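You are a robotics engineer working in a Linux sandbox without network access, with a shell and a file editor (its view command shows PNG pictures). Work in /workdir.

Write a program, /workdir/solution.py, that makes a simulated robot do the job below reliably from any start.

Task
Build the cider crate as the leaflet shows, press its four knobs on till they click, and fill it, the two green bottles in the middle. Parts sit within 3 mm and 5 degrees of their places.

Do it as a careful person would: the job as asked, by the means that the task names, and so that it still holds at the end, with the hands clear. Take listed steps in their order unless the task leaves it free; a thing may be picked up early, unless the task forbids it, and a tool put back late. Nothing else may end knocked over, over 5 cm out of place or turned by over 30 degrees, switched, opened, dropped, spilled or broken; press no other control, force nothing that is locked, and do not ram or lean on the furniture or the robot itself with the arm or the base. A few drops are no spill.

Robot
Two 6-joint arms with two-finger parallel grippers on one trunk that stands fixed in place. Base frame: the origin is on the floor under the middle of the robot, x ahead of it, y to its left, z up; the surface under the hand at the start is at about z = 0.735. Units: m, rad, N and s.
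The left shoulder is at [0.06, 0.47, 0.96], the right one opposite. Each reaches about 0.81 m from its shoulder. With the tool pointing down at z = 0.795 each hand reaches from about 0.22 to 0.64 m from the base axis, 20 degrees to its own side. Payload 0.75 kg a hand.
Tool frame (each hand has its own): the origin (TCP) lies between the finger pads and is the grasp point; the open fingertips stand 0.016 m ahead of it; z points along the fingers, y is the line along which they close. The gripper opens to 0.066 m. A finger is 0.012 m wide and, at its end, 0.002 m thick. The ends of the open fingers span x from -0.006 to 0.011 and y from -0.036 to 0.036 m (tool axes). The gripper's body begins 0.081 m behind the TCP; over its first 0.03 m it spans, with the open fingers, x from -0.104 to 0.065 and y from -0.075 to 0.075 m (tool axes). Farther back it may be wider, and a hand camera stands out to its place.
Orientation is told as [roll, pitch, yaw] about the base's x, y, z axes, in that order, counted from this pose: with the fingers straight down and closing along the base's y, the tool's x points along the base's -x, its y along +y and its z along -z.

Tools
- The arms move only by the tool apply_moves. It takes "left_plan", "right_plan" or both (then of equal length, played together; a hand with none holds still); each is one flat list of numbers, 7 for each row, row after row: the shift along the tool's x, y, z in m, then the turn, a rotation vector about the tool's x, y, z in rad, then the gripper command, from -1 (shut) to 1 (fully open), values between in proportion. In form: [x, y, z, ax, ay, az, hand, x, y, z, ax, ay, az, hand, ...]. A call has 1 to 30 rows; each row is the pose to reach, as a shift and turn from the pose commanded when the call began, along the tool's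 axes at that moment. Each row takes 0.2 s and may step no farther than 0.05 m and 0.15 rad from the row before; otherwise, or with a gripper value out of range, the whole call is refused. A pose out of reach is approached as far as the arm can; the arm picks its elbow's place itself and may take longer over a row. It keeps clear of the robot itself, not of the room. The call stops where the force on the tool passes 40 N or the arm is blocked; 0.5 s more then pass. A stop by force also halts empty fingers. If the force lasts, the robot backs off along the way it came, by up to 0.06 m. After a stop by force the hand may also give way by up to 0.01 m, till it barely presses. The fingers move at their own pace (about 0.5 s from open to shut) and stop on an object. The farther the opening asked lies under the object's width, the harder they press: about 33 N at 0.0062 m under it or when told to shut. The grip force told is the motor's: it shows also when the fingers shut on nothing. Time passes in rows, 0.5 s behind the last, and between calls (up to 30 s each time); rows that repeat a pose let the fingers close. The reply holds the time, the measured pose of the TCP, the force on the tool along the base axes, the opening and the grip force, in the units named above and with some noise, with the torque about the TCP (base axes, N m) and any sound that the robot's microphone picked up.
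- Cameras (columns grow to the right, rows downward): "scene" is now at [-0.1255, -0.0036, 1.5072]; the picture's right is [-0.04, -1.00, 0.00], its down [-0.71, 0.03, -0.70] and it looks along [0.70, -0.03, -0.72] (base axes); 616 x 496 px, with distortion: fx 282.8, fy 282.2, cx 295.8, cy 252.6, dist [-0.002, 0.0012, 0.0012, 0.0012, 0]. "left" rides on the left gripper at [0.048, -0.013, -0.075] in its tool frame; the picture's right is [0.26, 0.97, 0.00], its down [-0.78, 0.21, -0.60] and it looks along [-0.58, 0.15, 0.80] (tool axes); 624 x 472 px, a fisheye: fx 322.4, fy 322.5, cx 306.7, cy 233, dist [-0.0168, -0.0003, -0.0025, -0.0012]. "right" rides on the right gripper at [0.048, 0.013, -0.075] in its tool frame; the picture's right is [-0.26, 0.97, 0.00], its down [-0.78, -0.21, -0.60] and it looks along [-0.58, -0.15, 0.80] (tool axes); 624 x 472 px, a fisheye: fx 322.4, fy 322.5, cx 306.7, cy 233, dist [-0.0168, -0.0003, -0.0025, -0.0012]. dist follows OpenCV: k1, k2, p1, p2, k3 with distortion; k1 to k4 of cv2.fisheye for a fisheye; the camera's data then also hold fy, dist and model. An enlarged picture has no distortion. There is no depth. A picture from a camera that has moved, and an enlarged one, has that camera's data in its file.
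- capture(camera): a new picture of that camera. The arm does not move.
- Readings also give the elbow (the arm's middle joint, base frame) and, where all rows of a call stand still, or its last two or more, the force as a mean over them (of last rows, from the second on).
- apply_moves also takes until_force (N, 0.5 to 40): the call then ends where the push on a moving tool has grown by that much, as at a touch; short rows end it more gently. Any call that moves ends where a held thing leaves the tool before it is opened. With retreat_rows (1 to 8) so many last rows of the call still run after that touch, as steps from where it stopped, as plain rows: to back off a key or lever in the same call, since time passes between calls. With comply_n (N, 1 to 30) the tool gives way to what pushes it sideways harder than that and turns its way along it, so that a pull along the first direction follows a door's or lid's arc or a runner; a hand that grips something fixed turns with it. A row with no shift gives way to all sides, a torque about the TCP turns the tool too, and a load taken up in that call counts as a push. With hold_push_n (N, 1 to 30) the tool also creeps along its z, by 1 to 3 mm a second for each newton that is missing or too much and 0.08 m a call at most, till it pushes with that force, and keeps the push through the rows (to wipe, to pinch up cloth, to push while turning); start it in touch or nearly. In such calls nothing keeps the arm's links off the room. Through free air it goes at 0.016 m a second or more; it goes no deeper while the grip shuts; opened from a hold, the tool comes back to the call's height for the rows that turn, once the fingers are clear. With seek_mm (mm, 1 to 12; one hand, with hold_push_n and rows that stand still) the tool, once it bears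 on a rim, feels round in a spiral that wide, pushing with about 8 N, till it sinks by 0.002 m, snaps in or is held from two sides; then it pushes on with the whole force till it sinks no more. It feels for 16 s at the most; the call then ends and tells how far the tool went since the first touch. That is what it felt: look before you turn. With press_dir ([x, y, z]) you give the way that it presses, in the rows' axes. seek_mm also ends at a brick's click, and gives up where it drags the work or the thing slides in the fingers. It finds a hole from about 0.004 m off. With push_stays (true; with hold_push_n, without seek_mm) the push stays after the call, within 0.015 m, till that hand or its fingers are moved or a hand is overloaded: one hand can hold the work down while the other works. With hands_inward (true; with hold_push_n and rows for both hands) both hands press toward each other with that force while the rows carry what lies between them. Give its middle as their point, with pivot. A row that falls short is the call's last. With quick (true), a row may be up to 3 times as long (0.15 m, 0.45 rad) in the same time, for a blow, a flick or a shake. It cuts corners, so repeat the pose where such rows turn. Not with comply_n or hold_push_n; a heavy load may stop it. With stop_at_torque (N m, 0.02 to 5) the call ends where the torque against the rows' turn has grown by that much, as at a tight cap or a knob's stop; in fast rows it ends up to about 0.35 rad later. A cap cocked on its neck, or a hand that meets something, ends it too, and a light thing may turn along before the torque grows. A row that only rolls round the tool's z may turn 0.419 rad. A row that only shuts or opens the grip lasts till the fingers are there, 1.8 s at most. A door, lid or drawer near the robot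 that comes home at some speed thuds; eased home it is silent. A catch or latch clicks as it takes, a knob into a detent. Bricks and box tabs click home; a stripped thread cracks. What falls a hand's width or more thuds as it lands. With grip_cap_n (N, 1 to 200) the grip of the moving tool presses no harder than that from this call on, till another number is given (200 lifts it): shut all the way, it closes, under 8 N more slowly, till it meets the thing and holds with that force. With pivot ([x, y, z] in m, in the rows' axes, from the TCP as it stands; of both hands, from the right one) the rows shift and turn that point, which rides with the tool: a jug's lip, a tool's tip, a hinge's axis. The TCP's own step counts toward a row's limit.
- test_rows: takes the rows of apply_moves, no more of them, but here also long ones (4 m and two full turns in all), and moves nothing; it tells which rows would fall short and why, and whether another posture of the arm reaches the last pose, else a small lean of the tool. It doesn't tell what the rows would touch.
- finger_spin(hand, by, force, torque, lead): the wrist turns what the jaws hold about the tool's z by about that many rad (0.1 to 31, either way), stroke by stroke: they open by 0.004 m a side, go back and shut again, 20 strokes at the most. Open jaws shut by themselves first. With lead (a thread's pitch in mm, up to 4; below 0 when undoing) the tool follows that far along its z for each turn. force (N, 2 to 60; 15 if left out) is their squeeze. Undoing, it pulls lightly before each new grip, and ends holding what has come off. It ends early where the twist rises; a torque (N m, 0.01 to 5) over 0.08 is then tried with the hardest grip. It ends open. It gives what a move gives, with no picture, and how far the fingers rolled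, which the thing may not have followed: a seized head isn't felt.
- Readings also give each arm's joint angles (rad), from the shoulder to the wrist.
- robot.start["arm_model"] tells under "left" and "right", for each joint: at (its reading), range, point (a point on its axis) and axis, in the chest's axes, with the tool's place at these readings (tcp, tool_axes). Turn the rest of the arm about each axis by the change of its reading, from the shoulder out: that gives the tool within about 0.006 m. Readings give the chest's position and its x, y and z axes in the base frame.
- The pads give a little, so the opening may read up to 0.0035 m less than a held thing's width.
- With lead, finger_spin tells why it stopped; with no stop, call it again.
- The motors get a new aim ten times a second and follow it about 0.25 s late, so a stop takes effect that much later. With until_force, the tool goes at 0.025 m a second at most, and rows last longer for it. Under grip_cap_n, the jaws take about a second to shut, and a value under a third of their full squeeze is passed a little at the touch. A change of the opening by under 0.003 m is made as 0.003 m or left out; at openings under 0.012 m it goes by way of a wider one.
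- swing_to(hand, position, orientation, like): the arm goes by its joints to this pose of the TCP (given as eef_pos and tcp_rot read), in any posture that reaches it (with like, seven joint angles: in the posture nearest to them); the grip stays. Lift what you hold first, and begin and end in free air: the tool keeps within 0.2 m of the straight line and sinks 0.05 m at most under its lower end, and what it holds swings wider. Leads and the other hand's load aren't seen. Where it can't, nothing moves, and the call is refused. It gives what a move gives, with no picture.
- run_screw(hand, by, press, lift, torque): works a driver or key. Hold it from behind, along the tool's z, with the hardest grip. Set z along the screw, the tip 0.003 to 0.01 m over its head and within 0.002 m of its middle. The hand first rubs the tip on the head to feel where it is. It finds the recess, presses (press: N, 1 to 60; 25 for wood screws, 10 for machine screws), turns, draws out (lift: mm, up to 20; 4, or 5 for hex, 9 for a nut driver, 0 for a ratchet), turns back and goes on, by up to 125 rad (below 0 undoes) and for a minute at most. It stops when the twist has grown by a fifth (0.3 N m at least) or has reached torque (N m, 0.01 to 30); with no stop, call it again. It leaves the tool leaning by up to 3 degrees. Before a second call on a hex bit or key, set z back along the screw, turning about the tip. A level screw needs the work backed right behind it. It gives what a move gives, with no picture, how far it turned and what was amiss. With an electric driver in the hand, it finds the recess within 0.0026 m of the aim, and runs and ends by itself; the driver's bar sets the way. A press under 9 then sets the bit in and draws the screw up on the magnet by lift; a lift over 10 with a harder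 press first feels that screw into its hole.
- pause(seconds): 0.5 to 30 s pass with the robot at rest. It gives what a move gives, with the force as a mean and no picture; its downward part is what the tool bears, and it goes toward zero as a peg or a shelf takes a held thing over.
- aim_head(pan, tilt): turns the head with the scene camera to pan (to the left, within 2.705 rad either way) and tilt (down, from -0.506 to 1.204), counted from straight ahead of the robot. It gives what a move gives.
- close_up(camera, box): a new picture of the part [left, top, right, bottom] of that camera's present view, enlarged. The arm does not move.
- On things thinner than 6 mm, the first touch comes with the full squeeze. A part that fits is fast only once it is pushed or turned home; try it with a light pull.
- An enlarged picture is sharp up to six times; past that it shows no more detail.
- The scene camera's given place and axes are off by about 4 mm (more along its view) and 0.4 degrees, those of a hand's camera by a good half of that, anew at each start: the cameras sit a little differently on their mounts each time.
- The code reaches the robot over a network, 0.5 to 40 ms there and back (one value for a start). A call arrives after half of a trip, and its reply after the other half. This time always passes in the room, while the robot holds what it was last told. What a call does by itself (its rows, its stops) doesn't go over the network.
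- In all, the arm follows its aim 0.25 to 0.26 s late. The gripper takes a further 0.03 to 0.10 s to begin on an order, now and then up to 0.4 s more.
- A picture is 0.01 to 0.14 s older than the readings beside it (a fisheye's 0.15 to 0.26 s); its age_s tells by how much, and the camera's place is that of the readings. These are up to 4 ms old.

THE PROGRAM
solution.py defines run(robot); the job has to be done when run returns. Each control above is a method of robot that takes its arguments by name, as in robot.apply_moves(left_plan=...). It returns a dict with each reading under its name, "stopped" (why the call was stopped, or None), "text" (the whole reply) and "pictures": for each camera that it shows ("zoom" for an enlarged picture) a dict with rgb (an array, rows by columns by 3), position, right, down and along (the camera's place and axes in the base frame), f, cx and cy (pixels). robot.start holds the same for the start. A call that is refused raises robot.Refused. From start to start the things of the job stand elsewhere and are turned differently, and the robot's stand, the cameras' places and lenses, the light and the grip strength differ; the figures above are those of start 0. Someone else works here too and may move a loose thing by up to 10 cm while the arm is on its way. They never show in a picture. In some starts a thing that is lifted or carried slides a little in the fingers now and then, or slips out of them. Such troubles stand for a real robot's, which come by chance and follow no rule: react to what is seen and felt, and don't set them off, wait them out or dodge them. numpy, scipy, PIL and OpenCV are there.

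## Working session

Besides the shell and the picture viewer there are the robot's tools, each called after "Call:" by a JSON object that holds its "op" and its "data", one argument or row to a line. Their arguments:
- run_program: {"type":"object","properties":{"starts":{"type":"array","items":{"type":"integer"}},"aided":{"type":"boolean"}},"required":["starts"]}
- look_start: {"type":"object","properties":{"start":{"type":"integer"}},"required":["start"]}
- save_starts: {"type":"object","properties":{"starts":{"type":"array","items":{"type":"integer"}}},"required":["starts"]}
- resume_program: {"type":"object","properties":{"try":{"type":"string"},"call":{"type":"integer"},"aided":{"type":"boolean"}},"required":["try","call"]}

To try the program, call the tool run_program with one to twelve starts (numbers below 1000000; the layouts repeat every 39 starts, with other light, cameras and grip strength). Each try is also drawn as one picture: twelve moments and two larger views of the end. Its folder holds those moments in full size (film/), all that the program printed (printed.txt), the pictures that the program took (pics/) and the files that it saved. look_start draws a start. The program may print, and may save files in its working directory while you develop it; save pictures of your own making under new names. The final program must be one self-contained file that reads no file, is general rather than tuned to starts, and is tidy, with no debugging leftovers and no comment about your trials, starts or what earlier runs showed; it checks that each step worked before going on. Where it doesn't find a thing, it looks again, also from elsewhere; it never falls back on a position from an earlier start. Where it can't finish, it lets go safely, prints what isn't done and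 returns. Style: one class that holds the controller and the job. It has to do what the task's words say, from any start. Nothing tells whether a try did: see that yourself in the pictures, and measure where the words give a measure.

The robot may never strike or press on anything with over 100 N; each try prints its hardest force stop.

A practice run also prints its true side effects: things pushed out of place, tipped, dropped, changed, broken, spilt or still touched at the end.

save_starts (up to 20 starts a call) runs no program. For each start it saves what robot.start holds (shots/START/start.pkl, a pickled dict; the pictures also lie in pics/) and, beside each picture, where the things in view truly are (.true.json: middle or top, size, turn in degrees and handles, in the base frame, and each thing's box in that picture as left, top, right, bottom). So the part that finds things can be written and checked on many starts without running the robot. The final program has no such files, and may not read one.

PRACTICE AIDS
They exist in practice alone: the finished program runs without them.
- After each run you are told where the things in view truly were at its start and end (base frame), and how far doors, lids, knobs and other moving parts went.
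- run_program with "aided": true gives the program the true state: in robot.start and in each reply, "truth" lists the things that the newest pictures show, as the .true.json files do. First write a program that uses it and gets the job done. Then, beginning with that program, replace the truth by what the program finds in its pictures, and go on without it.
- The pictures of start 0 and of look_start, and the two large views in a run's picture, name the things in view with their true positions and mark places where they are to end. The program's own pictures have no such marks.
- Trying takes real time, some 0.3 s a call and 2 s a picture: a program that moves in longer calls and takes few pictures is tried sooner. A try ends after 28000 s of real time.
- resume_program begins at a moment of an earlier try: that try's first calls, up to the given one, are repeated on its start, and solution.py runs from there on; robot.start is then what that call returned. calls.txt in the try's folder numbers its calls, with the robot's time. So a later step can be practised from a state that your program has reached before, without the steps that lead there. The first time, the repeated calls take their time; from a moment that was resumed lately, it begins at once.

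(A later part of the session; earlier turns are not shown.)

```bash
cd /workdir; cat src/p4_job.py; cat dev/dbg.py dev/x1.py dev/mk.py dev/viz.py
```

```text
# ---------------------------------------------------------------- the job

def part(count, width=0.0, weight=0.0, top=0.0, grip=0.0, offsets=(0,), leans=(0,), entry=0.0):
    """How many there are, and how to handle one.

    width: where it is gripped; weight: in N; top: its height; grip: the height that the
    fingertips reach down to; offsets along it and leans (degrees): the grips to choose from;
    entry: how far above its place in the crate it begins to engage.
    """
    return Record(**locals())


KIT = {
    "leaflet": part(1),
    "crate": part(1, 0.006, 2.5, BOARD_TOP, 0.044, leans=(0, 10, 20, 28, 35)),
    "long": part(4, SLAT_WIDTH, 0.4, SLAT_HEIGHT, 0.003, (0, -0.03, 0.03, -0.06, 0.06), (0, 10, 20, 30, 40)),
    "short": part(4, SLAT_WIDTH, 0.3, SLAT_HEIGHT, 0.003, (0, -0.03, 0.03, -0.045, 0.045), (0, 10, 20, 30, 40)),
    "divider": part(2, 0.006, 0.2, DIVIDER_HEIGHT, 0.036, (-0.022, 0.022, -0.036, 0.036), (0, 12, 24, 36)),
    "bottle": part(6, 0.028, 3.0, BOTTLE_HEIGHT, 0.145, leans=(0, 10, 20, 30, 38, 45, 52)),
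    "knob": part(4, 2 * KNOB_RADIUS, 0.1, KNOB_HEIGHT, 0.004, leans=(0, 12, 24, 34, 42)),
}
FINGER_ROOM = 0.014                     # how much wider than a thing the fingers open round it
ON_TABLE = np.array([1, 1, 0.02, 0.05, 0.05, 8])     # a spread, scaled by that of the position
IN_HAND = np.array([0.003, 0.0008, 0.003, 0.025, 0.06, 0.02])


def grips_for(kind):
    """The tool poses, in a thing's own frame, at which it may be held, and what each costs."""
    spec = KIT[kind]
    offset, lean = (grid.ravel() for grid in np.meshgrid(spec.offsets, np.radians(spec.leans)))
    tips = np.column_stack([offset, 0 * offset, spec.grip + 0.005 * np.sin(lean)])
    tools = tool_at(tips, 0.0, lean) @ pose((-0.0035, 0, -0.016))
    tools[:, 0, 3] += 0.011 * np.sin(lean)
    return tools, 12 * np.abs(offset) + 1.5 * lean ** 2


def turns_of(kind):
    """The turns about its upright axis that leave a thing looking the same."""
    return upright(0, 0, 0, np.linspace(0, 2 * np.pi, 24 if kind in ROUND else 2, endpoint=False))


class CrateBuilder:
    """Keeps the model of the table and of both arms, and does the job with it."""

    def __init__(self, robot):
        self.robot = robot
        self.things = []
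        self.head = self.lens = self.table = None
        self.arms = {name: self.new_arm(name) for name in HANDS}
        self.note(robot.start)

    def new_arm(self, name):
        start = self.robot.start
        hand = body_of(None, pose())
        return Record(
            name=name, shoulder=np.add(start["chest position"], start["arm_model"][name]["point"][1]),
            errors=np.zeros(len(ERROR_SPREAD)), doubt=np.diag(ERROR_SPREAD ** 2), last_look=pose(),
            command=None, synced=False, headings=np.ones(6), trims=np.zeros((2, 6)),
            grip=FULL_OPENING, held=None, load=0.0, mount=None, hand=hand,
            links=[body_of(link_shape(UPPER_ARM, 0.045), pose()),
                   body_of(link_shape(FOREARM, 0.036), pose()), hand])

    # ------------------------------------------------------------ moving

    def note(self, reply):
        """Take in the readings of a reply."""
        for name, arm in self.arms.items():
            axes = Rotation.from_euler("xyz", reply[name + "_tcp_rot"]).as_matrix() @ DOWN
            arm.reading = pose(reply[name + "_eef_pos"], axes)
            arm.joints = joints_of(arm, arm.reading)
            arm.opening = reply[name + "_opening"]
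            arm.force = np.array(reply[name + "_contact_force"])
            self.update_links(arm)

    def update_links(self, arm):
        arm.links[0].pose, arm.links[1].pose, _ = link_poses(arm, arm.joints + arm.errors[:6])
        arm.hand.pose = true_tool(arm, arm.joints, arm.errors)
        arm.hand.shape = hand_shape(round(1000 * arm.opening, 1))
        ride_along(self.things)

    def swing(self, arm, command):
        """Go by the joints to a commanded pose; rows are counted from it afterwards."""
        orientation = Rotation.from_matrix(command[:3, :3] @ DOWN).as_euler("xyz")
        self.note(self.robot.swing_to(hand=arm.name, position=command[:3, 3].tolist(),
                                      orientation=orientation.tolist()))
        arm.command, arm.synced = command, True

    def send(self, arm, commands, **options):
        """Command a series of poses, in as many rows and calls as that takes."""
        poses = [arm.command]
        for command in commands:
            start, step = poses[-1], twist(inverse(poses[-1]) @ command)
            count = 1 + int(max(length(step[:3]) / 0.045, length(step[3:]) / 0.13))
            poses += [start @ untwist(step * (k + 1) / count) for k in range(count)]
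        for first in range(1, len(poses), 22):
            chunk, back = poses[first:first + 22], inverse(arm.command)
            rows = [(*twist(back @ command), 2 * arm.grip / FULL_OPENING - 1) for command in chunk]
            reply = self.robot.apply_moves(**{arm.name + "_plan": np.ravel(rows).tolist()}, **options)
            self.note(reply)
            arm.command = chunk[-1]
            if reply["stopped"]:
                lag = joint_lag(arm, arm.joints[None], 0, 0)[0]
                arm.command, arm.synced = link_poses(arm, arm.joints + lag)[2], False
                raise RuntimeError(f"the {arm.name} arm was stopped: {reply['stopped']}")
        return reply

    def follow(self, arm, path, free=True, push=0.0):
        """Take the tool through true poses, leading each joint by what it will lag.

        In free air, what the joints still miss at the end trims that lead for later moves.
        """
        joints, last, headings = joints_for(arm, path[[*range(len(path)), -1, -1]]), arm.joints, []
        for row in joints:
            moving = np.abs(row - last) > 0.0012
            arm.headings = np.where(moving, np.sign(row - last), arm.headings)
            last = np.where(moving, row, last)
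            headings.append(arm.headings)
        headings = np.array(headings)
        aims = joints + joint_lag(arm, joints, headings, arm.load - push)
        aims += np.where(headings > 0, arm.trims[1], arm.trims[0])
        aims[:, 2] = np.maximum(aims[:, 2], CRANK + 0.15)
        reply = self.send(arm, link_poses(arm, aims)[2])
        if free:
            trimmed = (arm.headings > 0).astype(int), np.arange(6)
            arm.trims[trimmed] = np.clip(arm.trims[trimmed] + 0.8 * (joints[-1] - arm.joints), -0.04, 0.04)
        return reply

    def move(self, arm, goal, tolerance=None, step=0.02):
        """Go straight to a pose in free air, and correct until the readings are within tolerance."""
        self.follow(arm, sweep(arm, arm.hand.pose, goal, step))
        for _ in range(5 if tolerance else 0):
            miss = twist(inverse(goal) @ arm.hand.pose)
            if length(miss[:3]) + 0.06 * length(miss[3:]) < tolerance:
                break
            self.follow(arm, goal[None])

    def set_grip(self, arm, opening):
        arm.grip = min(opening, FULL_OPENING)
        self.send(arm, [arm.command])

    def others(self, thing):
        """The things that are neither this one nor riding on it."""
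        return [other for other in self.things
                if other is not thing and (thing is None or other.carrier is not thing)]

    def route(self, arm, start, goal, thing=None, seat=None):
        """The best way up, across and down between two poses, or None if there is none."""
        maps = height_maps(self.others(thing))
        load = np.zeros((0, 3)) if thing is None else carry(seat, skin(thing.shape))
        opening = max(arm.opening, arm.grip) if thing is None else KIT[thing.kind].width
        best, least = None, np.inf
        for lift, reach in product((0, 0.02, 0.045, 0.075, 0.11, 0.15, 0.19), (REACH, 0.54, 0.48)):
            level = max(start[2, 3], goal[2, 3]) + lift
            corners = [start, raised(start, level - start[2, 3]), raised(goal, level - goal[2, 3]), goal]
            legs = [sweep(arm, a, b, 0.012) for a, b in zip(corners, corners[1:])]
            path = np.concatenate([legs[0], legs[0][-1:], legs[1], legs[1][-1:], legs[2]])
            gone = [length(path[:, :3, 3] - end[:3, 3]) for end in (start, goal)]
            limits = [length(wrist_of(arm, end)) - 0.8 * away for end, away in zip((start, goal), gone)]
            path = within_reach(arm, path, np.maximum(reach, np.maximum(*limits)))
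            cost = (3 * length(np.diff(path[:, :3, 3], axis=0)).sum() + strain(arm, path[1:]).mean())
            if cost >= least or np.abs(np.diff(joints_for(arm, path), axis=0)).max() > 0.35:
                continue
            points = np.concatenate([arm_points(arm, path, opening), carry(path, load)], 1)
            under_way = np.minimum(*[length(path[:, :2, 3] - end[:2, 3]) for end in (start, goal)])
            points[..., 2] -= np.minimum(0.5 * under_way, 0.014)[:, None]
            crowd = crowding(maps, points)
            cost += np.where(np.minimum(*gone) < 0.015, np.minimum(crowd, 3), crowd).sum()
            if cost < least:
                best, least = path, cost
        return best

    def travel(self, arm, goal):
        if not arm.synced:
            self.swing(arm, arm.command)
        path = self.route(arm, arm.hand.pose, goal, arm.held, arm.held and arm.held.seat)
        if path is None:
            raise RuntimeError(f"the {arm.name} arm has no way to {goal[:3, 3].round(3)}")
        self.follow(arm, path[::-2][::-1])

    def rest_pose(self, arm):
        return tool_at(arm.shoulder + (0.2, 0.08 * np.sign(arm.shoulder[1]), 0.08), 0.0)

    def park(self, arm):
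        if length(arm.hand.pose[:3, 3] - self.rest_pose(arm)[:3, 3]) > 0.05:
            self.travel(arm, self.rest_pose(arm))

    # ------------------------------------------------------------ seeing

    def view(self, picture, body, mount):
        return Record(picture=picture, body=body, mount=mount, things=self.things,
                      image=cv2.GaussianBlur(picture["rgb"].astype(np.float32), (0, 0), 0.7),
                      robot=[link for arm in self.arms.values() for link in arm.links])

    def hand_view(self, arm):
        picture = self.robot.capture(camera=arm.name)["pictures"][arm.name]
        if arm.mount is None:
            arm.mount = inverse(arm.reading) @ camera_pose(picture)
        return self.view(picture, arm.hand, arm.mount)

    def scene_view(self, points):
        """A close-up from the head that takes in these points."""
        pixels = project(self.lens, carry(inverse(self.head.pose), points))
        low, high, whole = pixels.min(0), pixels.max(0), np.array(self.lens["rgb"].shape[1::-1])
        size = whole * np.clip(((high - low + 8) / whole).max(), 1 / 6, 1)
        corner = np.clip((low + high - size) / 2, 0, whole - size)
        reply = self.robot.close_up(camera="scene", box=[int(v) for v in (*corner, *(corner + size))])
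        return self.view(reply["pictures"]["zoom"], self.head, pose())

    def table_views(self):
        return [self.scene_view([(x, y, z) for x, z in ((0.2, TABLE), (0.82, TABLE + 0.18)) for y in band])
                for band in ((0.1, 0.7), (-0.25, 0.3), (-0.7, -0.1))]

    def all_of(self, kind):
        return [thing for thing in self.things if thing.kind == kind]

    def search(self, views, kind):
        """Add things of a kind that show in the views and are not known yet."""
        for place in sightings(views, kind, self.table, KIT[kind].count + 3):
            if len(self.all_of(kind)) == KIT[kind].count:
                break
            thing = body_of(SHAPES.get(kind, SHAPES["brown"]), raised(place, RACK_BED * (kind == "divider")), kind)
            maps = height_maps([other for other in self.things if other.kind != "rack"])
            self.things.append(thing)
            if kind == "bottle":
                thing.glass = glass_colour(views, thing)
                thing.shape = SHAPES[thing.glass]
            fit = fit_poses(views, [thing], [belief(thing, 0.006 * ON_TABLE)])
            inside = carry(thing.pose, 0.8 * thing.shape.points)
            if (fit.found.sum() < max(10, 0.55 * fit.expected.sum()) or
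                    (inside[:, 2] < read_map(maps[0], inside)).mean() > 0.1):
                self.things[:] = self.others(thing)

    def start_up(self):
        """Swing the arms out of the head's sight, find everything and learn the cameras' errors."""
        for arm in self.arms.values():
            self.swing(arm, self.rest_pose(arm))
        self.robot.aim_head(pan=0.0, tilt=0.92)
        self.lens = self.robot.capture(camera="scene")["pictures"]["scene"]
        self.head = body_of(None, camera_pose(self.lens))
        mounted = belief(self.head, (0.004, 0.004, 0.006, 0.007, 0.007, 0.007))
        views = self.table_views()
        self.table = table_top(views)
        for kind in KIT:
            self.search(views, kind)
            if kind != "leaflet":
                fit_poses(views, self.things[1:], [mounted] + [belief(thing, 0.004 * ON_TABLE) for thing in self.things[1:]], ())
        dividers = self.all_of("divider")
        if len(dividers) == 2:
            middle = (dividers[0].pose[:3, 3] + dividers[1].pose[:3, 3]) / 2
            self.things.append(body_of(SHAPES["rack"], upright(*middle[:2], TABLE, yaw_of(dividers[0].pose)), "rack"))
        for arm in self.arms.values():
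            self.travel(arm, tool_at(arm.shoulder * (1, 0.75, 1) + (0.26, 0, 0.04), 0.0))
            self.find_mount(arm)
            self.look(arm)
            self.park(arm)

    def find_mount(self, arm):
        """Measure where the camera sits on the hand, from the open fingers in its picture."""
        view = self.hand_view(arm)
        camera = body_of(None, arm.hand.pose @ arm.mount)
        view.body, view.mount, view.things = camera, pose(), []
        fit_poses([view], [arm.hand], [belief(camera, [0.003] * 3 + [0.004] * 3)], (24, 10))
        arm.mount = inverse(arm.hand.pose) @ camera.pose

    def look(self, arm, beliefs=(), scene=None):
        """Measure the hand, and the things that have beliefs, against all that is in sight.

        The hand's own camera is used, and the head's as well if there are points to aim it at.
        What is seen of the hand corrects the arm's errors, as in a Kalman filter.
        """
        moved = twist(inverse(arm.last_look) @ arm.reading)
        keep = np.exp(-(length(moved[:3]) + 0.2 * length(moved[3:])) / 0.12)
        fading = np.ones(len(arm.errors))
        fading[PASSING] = keep
        arm.errors = arm.errors * fading
        arm.doubt = arm.doubt * np.outer(fading, fading) + np.diag((1 - fading ** 2) * ERROR_SPREAD ** 2)
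        arm.last_look = arm.reading
        self.update_links(arm)
        views = [self.hand_view(arm)] + ([] if scene is None else [self.scene_view(scene)])
        slopes = error_slopes(arm)
        doubt, before = slopes @ arm.doubt @ slopes.T, arm.hand.pose
        reach = int(np.clip(900 * np.sqrt(np.trace(doubt[3:, 3:])), 18, 50))
        targets = [thing for thing in self.things if thing.kind not in ("rack", "leaflet")] + [arm.hand]
        fit = fit_poses(views, targets, [belief(arm.hand, doubt), *beliefs], (reach, 12))
        gain = arm.doubt @ slopes.T @ np.linalg.inv(doubt)
        settled = fit.scatter[id(arm.hand)] + np.diag([0.0004] * 3 + [0.002] * 3) ** 2
        arm.errors = arm.errors + gain @ twist(inverse(before) @ arm.hand.pose)
        arm.doubt = arm.doubt + gain @ (settled - doubt) @ gain.T
        for thing in self.things:
            if thing.carrier:
                thing.seat = inverse(thing.carrier.pose) @ thing.pose
        self.update_links(arm)
        return Record(views=views, targets=targets, **vars(fit))

    # ------------------------------------------------------------ planning

    def effort(self, arm, tools, rise, maps, opening):
        """Cost of holding the tool at each pose and higher by rise: strain and want of room."""
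        cost = np.maximum(strain(arm, tools), strain(arm, raised(tools, rise)))
        possible = np.isfinite(cost)
        cost[possible] += crowding(maps, arm_points(arm, tools[possible], opening))
        return cost

    def plan(self, thing, goals, rise, penalties=0.0):
        """The ways to bring a thing to one of the goals in a single go, the best one first."""
        maps = height_maps(self.others(thing))
        grips, grip_costs = grips_for(thing.kind)
        turns, opening = turns_of(thing.kind), KIT[thing.kind].width + FINGER_ROOM
        ends = (goals[:, None] @ turns).reshape(-1, 4, 4)
        penalties = np.repeat(np.broadcast_to(penalties, len(goals)), len(turns))
        ways = []
        for arm in self.arms.values():
            taking = self.effort(arm, thing.pose @ turns[:, None] @ grips, 0.06, maps, opening)
            for grip, cost, take in zip(grips, grip_costs, taking.T):
                if np.isfinite(take.min()):
                    give = self.effort(arm, ends @ grip, rise, maps, opening) + penalties
                    turned = turns[take.argmin()]
                    ways.append(Record(arm=arm, thing=thing, grip=turned @ grip, cost=cost + take.min() + give.min(),
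                                       goal=ends[give.argmin()] @ inverse(turned), choice=give.argmin() // len(turns)))
        return sorted((way for way in ways if np.isfinite(way.cost)), key=lambda way: way.cost)

    # ------------------------------------------------------------ handling

    def pick(self, arm, thing, grip):
        spec = KIT[thing.kind]
        rise = spec.top - spec.grip + 0.012
        self.park(self.arms[HANDS[arm.name == HANDS[0]]])
        arm.grip = spec.width + 2 * FINGER_ROOM
        self.travel(arm, raised(thing.pose @ grip, rise + 0.035))
        self.look(arm, [belief(thing, 0.002 * ON_TABLE)])
        self.move(arm, raised(thing.pose @ grip, rise))
        self.look(arm, [belief(thing, 0.001 * ON_TABLE)])
        arm.grip = spec.width + FINGER_ROOM
        self.move(arm, raised(thing.pose @ grip, rise - 0.008), 0.002)
        self.move(arm, raised(thing.pose @ grip, 0.005), step=0.01)
        self.move(arm, thing.pose @ grip, 0.0015)
        self.set_grip(arm, 0.0)
        if not -0.005 < arm.opening - spec.width < 0.003:
            raise RuntimeError(f"the fingers closed to {arm.opening:.4f} m on the {thing.kind}")
        arm.held, arm.load = thing, spec.weight
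        thing.carrier, thing.seat = arm.hand, inverse(arm.hand.pose) @ thing.pose

    def release(self, arm):
        thing = arm.held
        arm.held, arm.load, thing.carrier = None, 0.0, None
        self.follow(arm, arm.hand.pose[None], free=False)
        self.set_grip(arm, KIT[thing.kind].width + FINGER_ROOM)
import os, pickle, sys, time
sys.path.insert(0, '/workdir/dev')
import viz
np.set_printoptions(precision=1, suppress=True, linewidth=200)
S = Record(**globals())
def mm(a): return np.round(1e3*np.asarray(a), 1)
def where(T): return '(%.4f %.4f %.4f yaw %.1f tilt %.1f)' % (*T[:3,3], np.degrees(yaw_of(T)), np.degrees(min(tilt_of(T), np.pi-tilt_of(T))))
class Spy:
    def __init__(s, r): s.r = r; s.start = r.start; s.Refused = r.Refused; s.n = 0; s.last = r.start
    def __getattr__(s, name):
        def f(**k):
            s.n += 1; out = getattr(s.r, name)(**k)
            if 'time' in out: s.last = out
            if out.get('stopped'): print('   !! call', s.n, name, 'STOPPED', out['stopped'])
            for key in out:
                if 'sound' in key or 'heard' in key or 'microphone' in key: print('   ~~ call', s.n, key, out[key])
            return out
        return f
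class Debug(CrateBuilder):
    verbose = True
    def __init__(s, robot):
        s.moves = []; super().__init__(Spy(robot))
    def say(s, *a): print('[%d %.0fs]' % (s.robot.n, s.robot.last['time']), *a)
    def follow(s, arm, path, free=True, push=0.0):
        q0 = arm.joints.copy(); r = super().follow(arm, path, free, push); miss = twist(inverse(path[-1]) @ arm.hand.pose)
        s.moves.append((arm.name, q0, joints_for(arm, path[-1]), arm.joints.copy(), joints_of(arm, arm.command), arm.headings.copy(), arm.load, free, push, len(path)))
        if s.verbose: s.say('   ', arm.name[0], len(path), 'rows' if free else 'ROWS', 'miss', mm(arm.hand.pose[:3,3]-path[-1][:3,3]), mm(miss[3:]), 'F', arm.force, 'open %.1f' % (1e3*arm.opening))
        return r
    def look(s, arm, beliefs=(), scene=None):
        h0 = arm.hand.pose; s.note(s.robot.pause(seconds=.5)); s.say('  settled by', mm(arm.hand.pose[:3,3]-h0[:3,3]), mm(turn_of(inverse(h0) @ arm.hand.pose)))
        h = arm.hand.pose; old = [b.body.pose for b in beliefs]; t = time.time()
        r = super().look(arm, beliefs, scene)
        s.say('  look', arm.name[0], 'hand', mm(arm.hand.pose[:3,3]-h[:3,3]), mm(turn_of(inverse(h) @ arm.hand.pose)), 'sd', mm(np.sqrt(np.diag(r.scatter[id(arm.hand)]))[:3]),
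              'found', ['%d/%d' % (f[:-1].sum(), e[:-1].sum()) for f, e in zip(r.found, r.expected)])
        for b, o in zip(beliefs, old):
            k = [x is b.body for x in r.targets].index(True)
            s.say('      ', b.body.kind, mm(twist(inverse(o) @ b.body.pose)), 'sd', mm(np.sqrt(np.diag(r.scatter[id(b.body)]))[:3]), ['%d/%d' % (f, e) for f, e in zip(r.found[:, k], r.expected[:, k])])
        viz.tile([viz.overlay(S, v, r.targets, 1) for v in r.views], 'look_%04d.jpg' % s.robot.n, len(r.views))
        return r
    def list(s):
        for t in s.things: print('  ', t.kind, getattr(t, 'glass', ''), where(t.pose))
    def dump(s): pickle.dump(s.moves, open('moves.pkl', 'wb'))
def weigh(b, arm):
    F=[]
    for d in (.015,-.015):
        b.move(arm, raised(arm.hand.pose, d)); r=b.robot.pause(seconds=1.0); b.note(r); F.append(arm.force[2])
    return np.mean(F)
def shift(b, thing, goal, w=False):
    way=b.plan(thing, goal[None], .04)[0]; arm=way.arm
    b.say('way', arm.name, way.cost, where(way.grip))
    b.pick(arm, thing, way.grip)
    b.move(arm, raised(arm.hand.pose,.03), step=.01)
    if w: print('loaded', weigh(b,arm))
    b.travel(arm, raised(way.goal,.03)@way.grip)
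    b.look(arm,[belief(thing,IN_HAND,arm.hand)],carry(thing.pose,thing.shape.points))
    b.move(arm, raised(way.goal,.006)@inverse(thing.seat),.002)
    b.follow(arm, (raised(way.goal,-.001)@inverse(thing.seat))[None], free=False)
    b.release(arm); b.move(arm, raised(arm.hand.pose,.05))
    if w: print('empty', weigh(b,arm))
    b.look(arm,[belief(thing,.003*ON_TABLE)]); b.say('put', thing.kind, where(thing.pose))
def run(robot):
    b=Debug(robot)
    try:
        b.start_up(); b.list()
        for a in b.arms.values(): print(a.name,'mount',mm(twist(a.mount)),'errors',mm(a.errors))
        longs=sorted(b.all_of('long'),key=lambda t:t.pose[1,3])
        shift(b,longs[0],upright(.40,.56,TABLE,0))
        shift(b,longs[1],upright(.40,.62,TABLE,0))
        bottle=min(b.all_of('bottle'),key=lambda t:t.pose[1,3])
        shift(b,bottle,upright(.45,-.58,TABLE,0))
        b.park(b.arms['right']); b.list()
    finally: b.dump()
"concatenate the parts into dev/sol.py (importable) ; with args: also write solution.py with the extra dev files appended"
import sys,glob
src=''.join(open(f).read() for f in sorted(glob.glob('/workdir/src/p*.py')))
open('/workdir/dev/sol.py','w').write(src)
if len(sys.argv)>1:
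    open('/workdir/solution.py','w').write(src+''.join('\n\n'+open(f'/workdir/dev/{n}.py').read() for n in sys.argv[1:] if n!='final'))
import numpy as np, cv2
from PIL import Image
def overlay(S, view, targets, scale=2, crop=None, robot=False):
    im=cv2.resize(view.picture['rgb'],None,fx=scale,fy=scale,interpolation=cv2.INTER_CUBIC)
    e=S.expected_edges(view,targets,4) if targets else None
    if e:
        at,st=S.edge_peaks(e,4); ok=((np.abs(at)<1.3)&(st>0)).any(1)
        for p,o in zip(e.pixels,ok):
            cv2.circle(im,tuple(int(round(v*16)) for v in (p+.5)*scale-.5),14,(0,255,255) if o else (255,0,255),-1,cv2.LINE_AA,4)
    if robot:
        eye=view.body.pose@view.mount
        for b in view.robot:
            P=S.carry(S.inverse(eye)@b.pose,b.shape.points); px=S.project(view.picture,P)
            for p in px[S.in_picture(view.picture,P,px,0)]: cv2.circle(im,tuple(int(round(v)) for v in (p+.5)*scale-.5),1,(255,255,0),-1)
    if crop: im=im[crop[1]*scale:crop[3]*scale,crop[0]*scale:crop[2]*scale]
    return im
def tile(ims,out,cols=2):
    w=max(i.shape[1] for i in ims);h=max(i.shape[0] for i in ims);M=np.zeros((h*((len(ims)+cols-1)//cols),w*cols,3),np.uint8)
    for k,i in enumerate(ims): M[(k//cols)*h:(k//cols)*h+i.shape[0],(k%cols)*w:(k%cols)*w+i.shape[1]]=i
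    Image.fromarray(M).save(out)
```

```bash
cd /workdir; cat runs/009_start0/printed.txt; ls runs/009_start0 | head -40
```

```text
[8 22s]     l 13 rows miss [ 0.1  1.4 -0.2] [ 0. -2.  2.] F [ 1.1 -1.3  5.4] open 65.9
[10 23s]   settled by [ 0.1 -0.1 -0.7] [-0.  0. -0.]
[11 23s]   look l hand [-1.1 -2.5  1.3] [ 42.1 -23.9 -27.7] sd [0.5 0.5 0.6] found ['1046/1199']
[12 27s]     l 13 rows miss [ 0.3 -1.1  0.6] [-2.3 -1.4 -2. ] F [-2.8 -0.3 -1.7] open 65.9
[13 30s]     r 13 rows miss [-1.  -1.2 -0.1] [ 3. -2.  0.] F [0.7 0.6 4.1] open 65.9
[15 31s]   settled by [-0.1 -0.1 -0.2] [ 0.  0. -0.]
[16 31s]   look r hand [-4.   6.1 -0.4] [-36.6 -10.8  31.7] sd [0.5 0.4 0.3] found ['895/1146']
[17 35s]     r 13 rows miss [2.5 0.5 3.4] [-1.7  3.8 -2.5] F [-2.3  1.2 -0.1] open 65.9
   leaflet  (0.6702 -0.0881 0.7349 yaw -94.5 tilt 0.0)
   crate  (0.5170 0.0271 0.7349 yaw -96.0 tilt 0.0)
   long  (0.3516 0.3121 0.7350 yaw -74.9 tilt 0.0)
   long  (0.2755 -0.0026 0.7350 yaw -88.6 tilt 0.0)
   long  (0.2732 0.2725 0.7350 yaw -93.5 tilt 0.0)
   long  (0.3727 0.0433 0.7350 yaw -86.3 tilt 0.0)
   short  (0.5312 0.2088 0.7350 yaw 179.8 tilt 0.0)
   short  (0.5156 0.2619 0.7350 yaw -179.5 tilt 0.0)
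   short  (0.5200 0.3132 0.7350 yaw 179.7 tilt 0.0)
   short  (0.5988 0.4311 0.7350 yaw -78.6 tilt 0.0)
   divider  (0.3377 -0.2284 0.7430 yaw -0.2 tilt 0.0)
   divider  (0.3378 -0.1784 0.7430 yaw -0.2 tilt 0.0)
   bottle brown (0.5775 -0.3972 0.7350 yaw 0.1 tilt 0.0)
   bottle brown (0.4666 -0.3881 0.7350 yaw -0.0 tilt 0.0)
   bottle green (0.5011 -0.2922 0.7350 yaw -0.0 tilt 0.0)
   bottle green (0.6036 -0.3001 0.7350 yaw -0.0 tilt 0.0)
   bottle brown (0.4605 -0.2001 0.7350 yaw -0.0 tilt 0.0)
   bottle brown (0.5767 -0.1906 0.7350 yaw -0.0 tilt 0.0)
   knob  (0.3178 -0.2975 0.7350 yaw -0.0 tilt 0.0)
   knob  (0.3715 -0.3156 0.7350 yaw -0.0 tilt 0.0)
   knob  (0.3909 -0.3601 0.7350 yaw -0.0 tilt 0.0)
   knob  (0.2954 -0.4457 0.7350 yaw 0.0 tilt 0.0)
   rack  (0.3378 -0.2034 0.7350 yaw -0.2 tilt 0.0)
left mount [  49.5  -11.5  -74.8 -542.3 -417.9 1260.6] errors [  3.4  -9.4   2.6 -20.8 -15.7 -14.2  -1.2   0.8  -0.5   0.4   0.3   0.2  14.1 -11.3  -5.1   0.1   0.    0.    0.4  -0.3  -0.1]
right mount [  46.9   13.3  -75.  -449.9 -580.2 1762.8] errors [  1.3  -6.2   4.9  27.9 -10.8  19.4  -1.5   0.4  -0.6   0.5   0.1   0.2  -6.8 -10.9   7.    0.1   0.    0.   -0.2  -0.3   0.2]
[17 35s] way left 0.0 (0.0035 0.0000 0.0190 yaw -0.0 tilt 0.0)
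[19 44s]     l 35 rows miss [ 0.   1.7 -3.4] [  2.    6.9 -11.7] F [-6.2 13.8  1. ] open 50.0
[20 45s]   settled by [ 0.1 -0.2  0. ] [ 0. -0.  0.]
[21 45s]   look l hand [-4.5 -0.2 -3. ] [-6.4 -7.6  2.3] sd [0.5 0.3 0.4] found ['463/579']
[21 45s]        long [ 0.2  0.3  0.   0.  -0.  -2.5] sd [0.6 0.3 0. ] ['117/118']
[22 46s]     l 2 rows miss [ 2.6 -0.2 -0.3] [-1.  -3.7  4.7] F [-1.6  5.4  2.8] open 50.0
[23 48s]   settled by [ 0.   0.  -0.1] [-0.  0. -0.]
[24 48s]   look l hand [ 0.1 -0.3 -0.2] [1.1 0.9 0.3] sd [0.7 0.3 0.4] found ['262/335']
[24 48s]        long [ 0.1  0.4  0.   0.  -0.  -2. ] sd [0.6 0.3 0. ] ['112/112']
[25 49s]     l 1 rows miss [-1.8 -0.6  2. ] [-0.7 -2.6  2.6] F [ 1.9 -1.9  4. ] open 36.0
[26 50s]     l 1 rows miss [-1.3  0.6 -0.6] [0.1 2.4 0.6] F [-2.7  7.1  3.7] open 36.0
[27 51s]     l 2 rows miss [ 0.6  1.9 -2.4] [ 3.6  5.6 -0.2] F [-2.2  6.   2.9] open 36.0
[28 52s]     l 1 rows miss [0.9 0.9 1. ] [1.5 2.5 3.8] F [-4.6 10.8  3.3] open 36.0
[29 54s]     l 1 rows miss [0.6 0.2 0. ] [1.5 0.5 5.7] F [-4.9 13.1  3. ] open 36.0
[31 56s]     l 4 rows miss [-0.1 -1.5 -1. ] [-1.1 -2.3 -4.6] F [ 4.9 -8.5 -6.9] open 20.9
[33 63s]     l 28 rows miss [-2.6  1.  -2.8] [ 1.   6.3 -1.2] F [-2.6 -0.5  4.1] open 20.9
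[34 64s]   settled by [ 0.1 -0.   0. ] [ 0. -0.  0.]
[36 64s]   look l hand [ 1.   2.4 -1.8] [-2.   0.6 -4.5] sd [1.3 1.1 1.5] found ['101/108', '275/303']
[36 64s]        long [-0.4  3.2 -1.   0.3 -1.4  4.1] sd [1.1 1.2 1.5] ['101/108', '164/168']
[37 66s]     l 2 rows miss [0.2 0.4 0.2] [-1.7 -4.2 -5.3] F [1.3 0.2 4. ] open 20.9
[38 67s]     l 1 ROWS miss [-1.8 -0.5 -0.1] [ 1.6  5.  -4.6] F [-1.   0.5  3.3] open 20.9
[39 68s]     l 1 ROWS miss [ 0.3 -1.5 -0. ] [-0.9  0.   2. ] F [2.1 0.8 2.2] open 20.9
[41 71s]     l 3 rows miss [-3.9 -1.8  0.5] [ 1.1  7.2 -0.2] F [ 0.2  0.3 -8.2] open 36.0
[42 72s]   settled by [0.3 0.1 0.3] [ 0. -0.  0.]
[43 72s]   look l hand [ 0.1 -0.4  0. ] [ 3.  -3.1  2.6] sd [1.1 0.8 0.7] found ['135/141']
[43 72s]        long [ 2.2 -2.2  0.   0.  -0.  -4.5] sd [1.  0.7 0.1] ['120/120']
[43 72s] put long (0.4003 0.5573 0.7339 yaw 0.0 tilt 0.3)
[43 72s] way left 0.1 (0.0035 0.0000 0.0190 yaw -0.0 tilt 0.0)
[45 79s]     l 26 rows miss [ 0.2 -1.2  3.2] [-3.9 -7.9 -2.7] F [-9.4 14.5  0.8] open 50.0
[46 80s]   settled by [ 0.1 -0.1  0.1] [ 0. -2. -1.]
[47 80s]   look l hand [-0.7  0.8  0.4] [-6.   2.2  2. ] sd [0.2 0.2 0.2] found ['582/743']
[47 80s]        long [-1.   0.3  0.   0.   0.  -3.3] sd [0.5 0.1 0. ] ['116/116']
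[48 82s]     l 2 rows miss [-2.6 -1.1  2.1] [0.9 1.9 3.8] F [-0.3  0.8  3.9] open 50.0
[49 82s]   settled by [-0.1  0.2 -0.3] [-0.  0. -0.]
[50 82s]   look l hand [ 0.2  0.4 -0.7] [-1.6 -1.9  0.2] sd [0.3 0.2 0.3] found ['392/495']
[50 82s]        long [-1.1  0.2 -0.  -0.   0.  -0.9] sd [0.5 0.2 0. ] ['112/113']
[51 84s]     l 1 rows miss [ 0.4 -0.  -0.7] [-1.1 -1.9  2.6] F [ 2.7 -3.9  2.2] open 36.0
[52 85s]     l 2 rows miss [-1.2  1.2 -0.1] [ 6.7  5.4 -1.2] F [-2.7  5.3  3.4] open 36.0
[53 86s]     l 1 rows miss [-0.5  1.1 -2.7] [ 4.5  6.5 -0.5] F [-8.8 12.1  4.3] open 36.0
[54 87s]     l 1 rows miss [-0.1  0.8 -2.3] [ 2.5  5.4 -0.4] F [ 3.  -3.6 -6.4] open 36.0
[55 88s]     l 1 rows miss [ 1.6 -1.7  1.2] [-5.2 -8.7 -0.3] F [ 7.  -9.3 -5.7] open 36.0
[56 90s]     l 1 rows miss [ 0.9 -0.2  1.1] [-0.3  0.3 -0.2] F [-2.3  2.8  2.8] open 36.0
[58 92s]     l 4 rows miss [ 2.2 -2.9  1.4] [-5.1 -7.5 -1.1] F [ 2.7 -6.3 -7.7] open 20.9
[60 101s]     l 36 rows miss [-3.1 -0.9 -4.5] [-0.5  4.6 -0.7] F [-1.4 -0.3  1.3] open 20.9
[61 102s]   settled by [-0.1 -0.3 -0.3] [ 0.9 -1.   1.9]
[63 102s]   look l hand [-2.2 -0.7  1.2] [ 5.2  0.6 -5.7] sd [0.3 0.2 0.3] found ['145/152', '344/401']
[63 102s]        long [-0.5  0.6  0.1  0.  -1.8  5.9] sd [0.3 0.3 0.3] ['104/110', '195/205']
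[64 104s]     l 1 rows miss [-4.9 -0.6 -1.2] [6.  8.  3.3] F [-4.4 -1.6  3.4] open 20.9
[65 105s]     l 1 rows miss [-2.8  0.6 -1.1] [4.1 4.9 3.5] F [-8.3 -2.6  1.7] open 20.9
[66 106s]     l 1 rows miss [-1.3 -0.1 -0.8] [-4.3  6.7  1.8] F [-8.8 -2.1  1.9] open 20.9
[67 107s]     l 1 rows miss [ 1.3 -0.1  2.7] [ 0.2 -4.2 -6.2] F [ 2.9  0.7 -7.2] open 20.9
[68 108s]     l 1 rows miss [ 0.1 -1.1  1.4] [ 1.6 -4.1  3.6] F [3.5 0.8 1.7] open 20.9
[69 109s]     l 1 rows miss [-0.6 -0.6  0.8] [-2.4 -2.2  5.7] F [-6.3 -2.6  2.9] open 20.9
[70 110s]     l 1 ROWS miss [-0.3 -0.6  0.6] [ 4.2  1.1 -0.8] F [-7.9 -3.1  6.7] open 20.9
[71 111s]     l 1 ROWS miss [ 0.5  0.4 -0. ] [-1.9  0.9 -0.9] F [-6.4 -2.2  5.1] open 20.9
[73 114s]     l 3 rows miss [4.3 0.  1.5] [-1.5 -6.3 -3.9] F [-1.   0.  -7.1] open 36.0
[74 115s]   settled by [0.3 0.1 0.3] [ 0. -0.  0.]
[75 115s]   look l hand [ 0.2  0.  -0.4] [ 0.4 -0.5  1.1] sd [0.9 0.4 0.5] found ['158/159']
[75 115s]        long [ 0.1  0.1  0.   0.   0.  -0.8] sd [1.2 0.3 0.1] ['114/114']
[75 115s] put long (0.3997 0.6194 0.7346 yaw 0.0 tilt 0.3)
[75 115s] way right 0.0 (0.0018 0.0030 0.1610 yaw 60.0 tilt 0.0)
[76 120s]     l 19 rows miss [3.9 2.  5. ] [ -6.6 -23.9   9.9] F [6.9 3.8 3.1] open 36.0
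[77 125s]     r 20 rows miss [0.3 2.3 0.2] [-0.7 -1.  -9.5] F [-16.5  -2.6  -4. ] open 56.2
[78 126s]   settled by [0.1 0.  0. ] [ 0. -0. -0.]
[79 126s]   look r hand [-3.7 -5.  -0.2] [23.  -6.3 -1.5] sd [0.4 0.3 0.5] found ['205/357']
[79 126s]        bottle [ 0.9  0.2  0.  -0.   0.  -0. ] sd [0.4 0.4 0. ] ['31/60']
[80 128s]     r 2 rows miss [ 2.9 -0.6  6.2] [10.9 -5.1  0.2] F [ 0.5 -0.1  3.9] open 56.2
[81 128s]   settled by [-0.1  0.  -0.3] [-0.  0.  0.]
[82 128s]   look r hand [ 0.2 -0.3 -0.3] [ 0.2 -2.3 -0.4] sd [0.4 0.3 0.4] found ['146/277']
[82 128s]        bottle [-0.  -0.2  0.  -0.   0.  -0. ] sd [0.3 0.4 0. ] ['32/60']
[83 130s]     r 1 rows miss [-0.3  0.7  0.5] [-3.9 -4.1  3.5] F [ 1.3 -0.3  4. ] open 42.1
[84 131s]     r 3 rows miss [-1.   0.4 -0.5] [-2.6 -2.9  2.1] F [1.3 0.7 3.9] open 42.1
[85 132s]     r 1 rows miss [-0.9 -1.6 -1.2] [ 5.7  2.1 -1.4] F [-0.1  0.1  4.5] open 42.1
[86 134s]     r 1 rows miss [-0.7 -0.8 -5. ] [0.7 0.2 0. ] F [-3.1 -0.5  2.7] open 42.1
[87 135s]     r 1 rows miss [-2.5 -1.  -5.5] [-7.2  9.3 -1. ] F [-12.7  -2.2  -2.2] open 42.1
[88 136s]     r 1 rows miss [ 0.5 -0.1  0.4] [-0.5  3.1  0.2] F [ 1.7 -0.3 -4.7] open 42.1
[90 139s]     r 4 rows miss [-0.3  0.1 -4.9] [-10.2   7.9   1.1] F [  5.2   0.9 -11.4] open 26.6
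[91 142s]     r 12 rows miss [-2.  -1.9  3.4] [ 1.8 -6.5  2.7] F [14.7 -4.2 -5.1] open 26.6
[92 143s]   settled by [-0.1  0.1  0.1] [-0.  0. -0.]
[94 143s]   look r hand [-4.9  0.6  1.8] [-7.7  5.   7.7] sd [0.6 0.6 0.6] found ['87/129', '121/156']
[94 143s]        bottle [-3.  -4.4  4.5  7.2 -5.7 -7.4] sd [0.7 0.2 0.6] ['40/54', '121/156']
[95 145s]     r 2 rows miss [-0.7  0.8  0. ] [-2.4  0.6  2.2] F [-0.3  0.  -0.5] open 26.6
[96 146s]     r 1 ROWS miss [0.5 0.7 5. ] [-0.3 -3.4  0.4] F [-1.3  0.9  9.2] open 26.6
[97 147s]     r 1 ROWS miss [0.1 0.2 0.1] [ 1. -0. -2.] F [-7.6  1.7  4.1] open 26.6
[99 150s]     r 3 rows miss [-0.   0.6 -0.5] [ 1.7 -4.4  4.9] F [ 1.5 -0.5 -5.6] open 41.8
[100 151s]   settled by [ 0.1 -0.   0.4] [-0. -0. -0.]
[101 151s]   look r hand [ 0.3  0.4 -0.3] [-2.2  0.8 -0.8] sd [0.7 0.7 0.6] found ['97/137']
[101 151s]        bottle [-1.6  0.   0.   0.   0.  -0. ] sd [0.7 0.6 0.1] ['49/61']
[101 151s] put bottle (0.4503 -0.5778 0.7390 yaw -60.0 tilt 0.2)
[102 155s]     r 14 rows miss [ 1.  -0.2  4. ] [  2.3 -12.2   0. ] F [ 6.2 -2.2  1.2] open 41.8
   leaflet  (0.6702 -0.0881 0.7349 yaw -94.5 tilt 0.0)
   crate  (0.5170 0.0271 0.7349 yaw -96.0 tilt 0.0)
   long  (0.3516 0.3121 0.7350 yaw -74.9 tilt 0.0)
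   long  (0.4003 0.5573 0.7339 yaw 0.0 tilt 0.3)
   long  (0.2732 0.2725 0.7350 yaw -93.5 tilt 0.0)
   long  (0.3997 0.6194 0.7346 yaw 0.0 tilt 0.3)
   short  (0.5312 0.2088 0.7350 yaw 179.8 tilt 0.0)
   short  (0.5156 0.2619 0.7350 yaw -179.5 tilt 0.0)
   short  (0.5200 0.3132 0.7350 yaw 179.7 tilt 0.0)
   short  (0.5988 0.4311 0.7350 yaw -78.6 tilt 0.0)
   divider  (0.3377 -0.2284 0.7430 yaw -0.2 tilt 0.0)
   divider  (0.3378 -0.1784 0.7430 yaw -0.2 tilt 0.0)
   bottle brown (0.4503 -0.5778 0.7390 yaw -60.0 tilt 0.2)
   bottle brown (0.4666 -0.3881 0.7350 yaw -0.0 tilt 0.0)
   bottle green (0.5011 -0.2922 0.7350 yaw -0.0 tilt 0.0)
   bottle green (0.6036 -0.3001 0.7350 yaw -0.0 tilt 0.0)
   bottle brown (0.4605 -0.2001 0.7350 yaw -0.0 tilt 0.0)
   bottle brown (0.5767 -0.1906 0.7350 yaw -0.0 tilt 0.0)
   knob  (0.3178 -0.2975 0.7350 yaw -0.0 tilt 0.0)
   knob  (0.3715 -0.3156 0.7350 yaw -0.0 tilt 0.0)
   knob  (0.3909 -0.3601 0.7350 yaw -0.0 tilt 0.0)
   knob  (0.2954 -0.4457 0.7350 yaw 0.0 tilt 0.0)
   rack  (0.3378 -0.2034 0.7350 yaw -0.2 tilt 0.0)
calls.txt
film
film.png
look_0011.jpg
look_0016.jpg
look_0021.jpg
look_0024.jpg
look_0036.jpg
look_0043.jpg
look_0047.jpg
look_0050.jpg
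look_0063.jpg
look_0075.jpg
look_0079.jpg
look_0082.jpg
look_0094.jpg
look_0101.jpg
moves.pkl
pics
printed.txt
solution.py
```

View /workdir/start0/pics/000_scene.png

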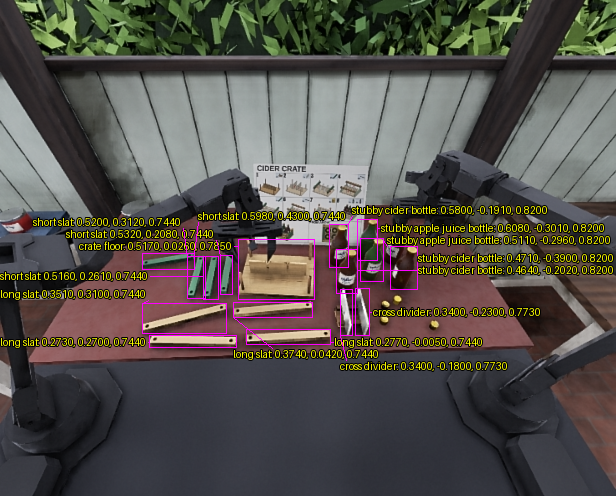

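View /workdir/runs/009_start0/look_0082.jpg

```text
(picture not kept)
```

View /workdir/runs/009_start0/look_0094.jpg

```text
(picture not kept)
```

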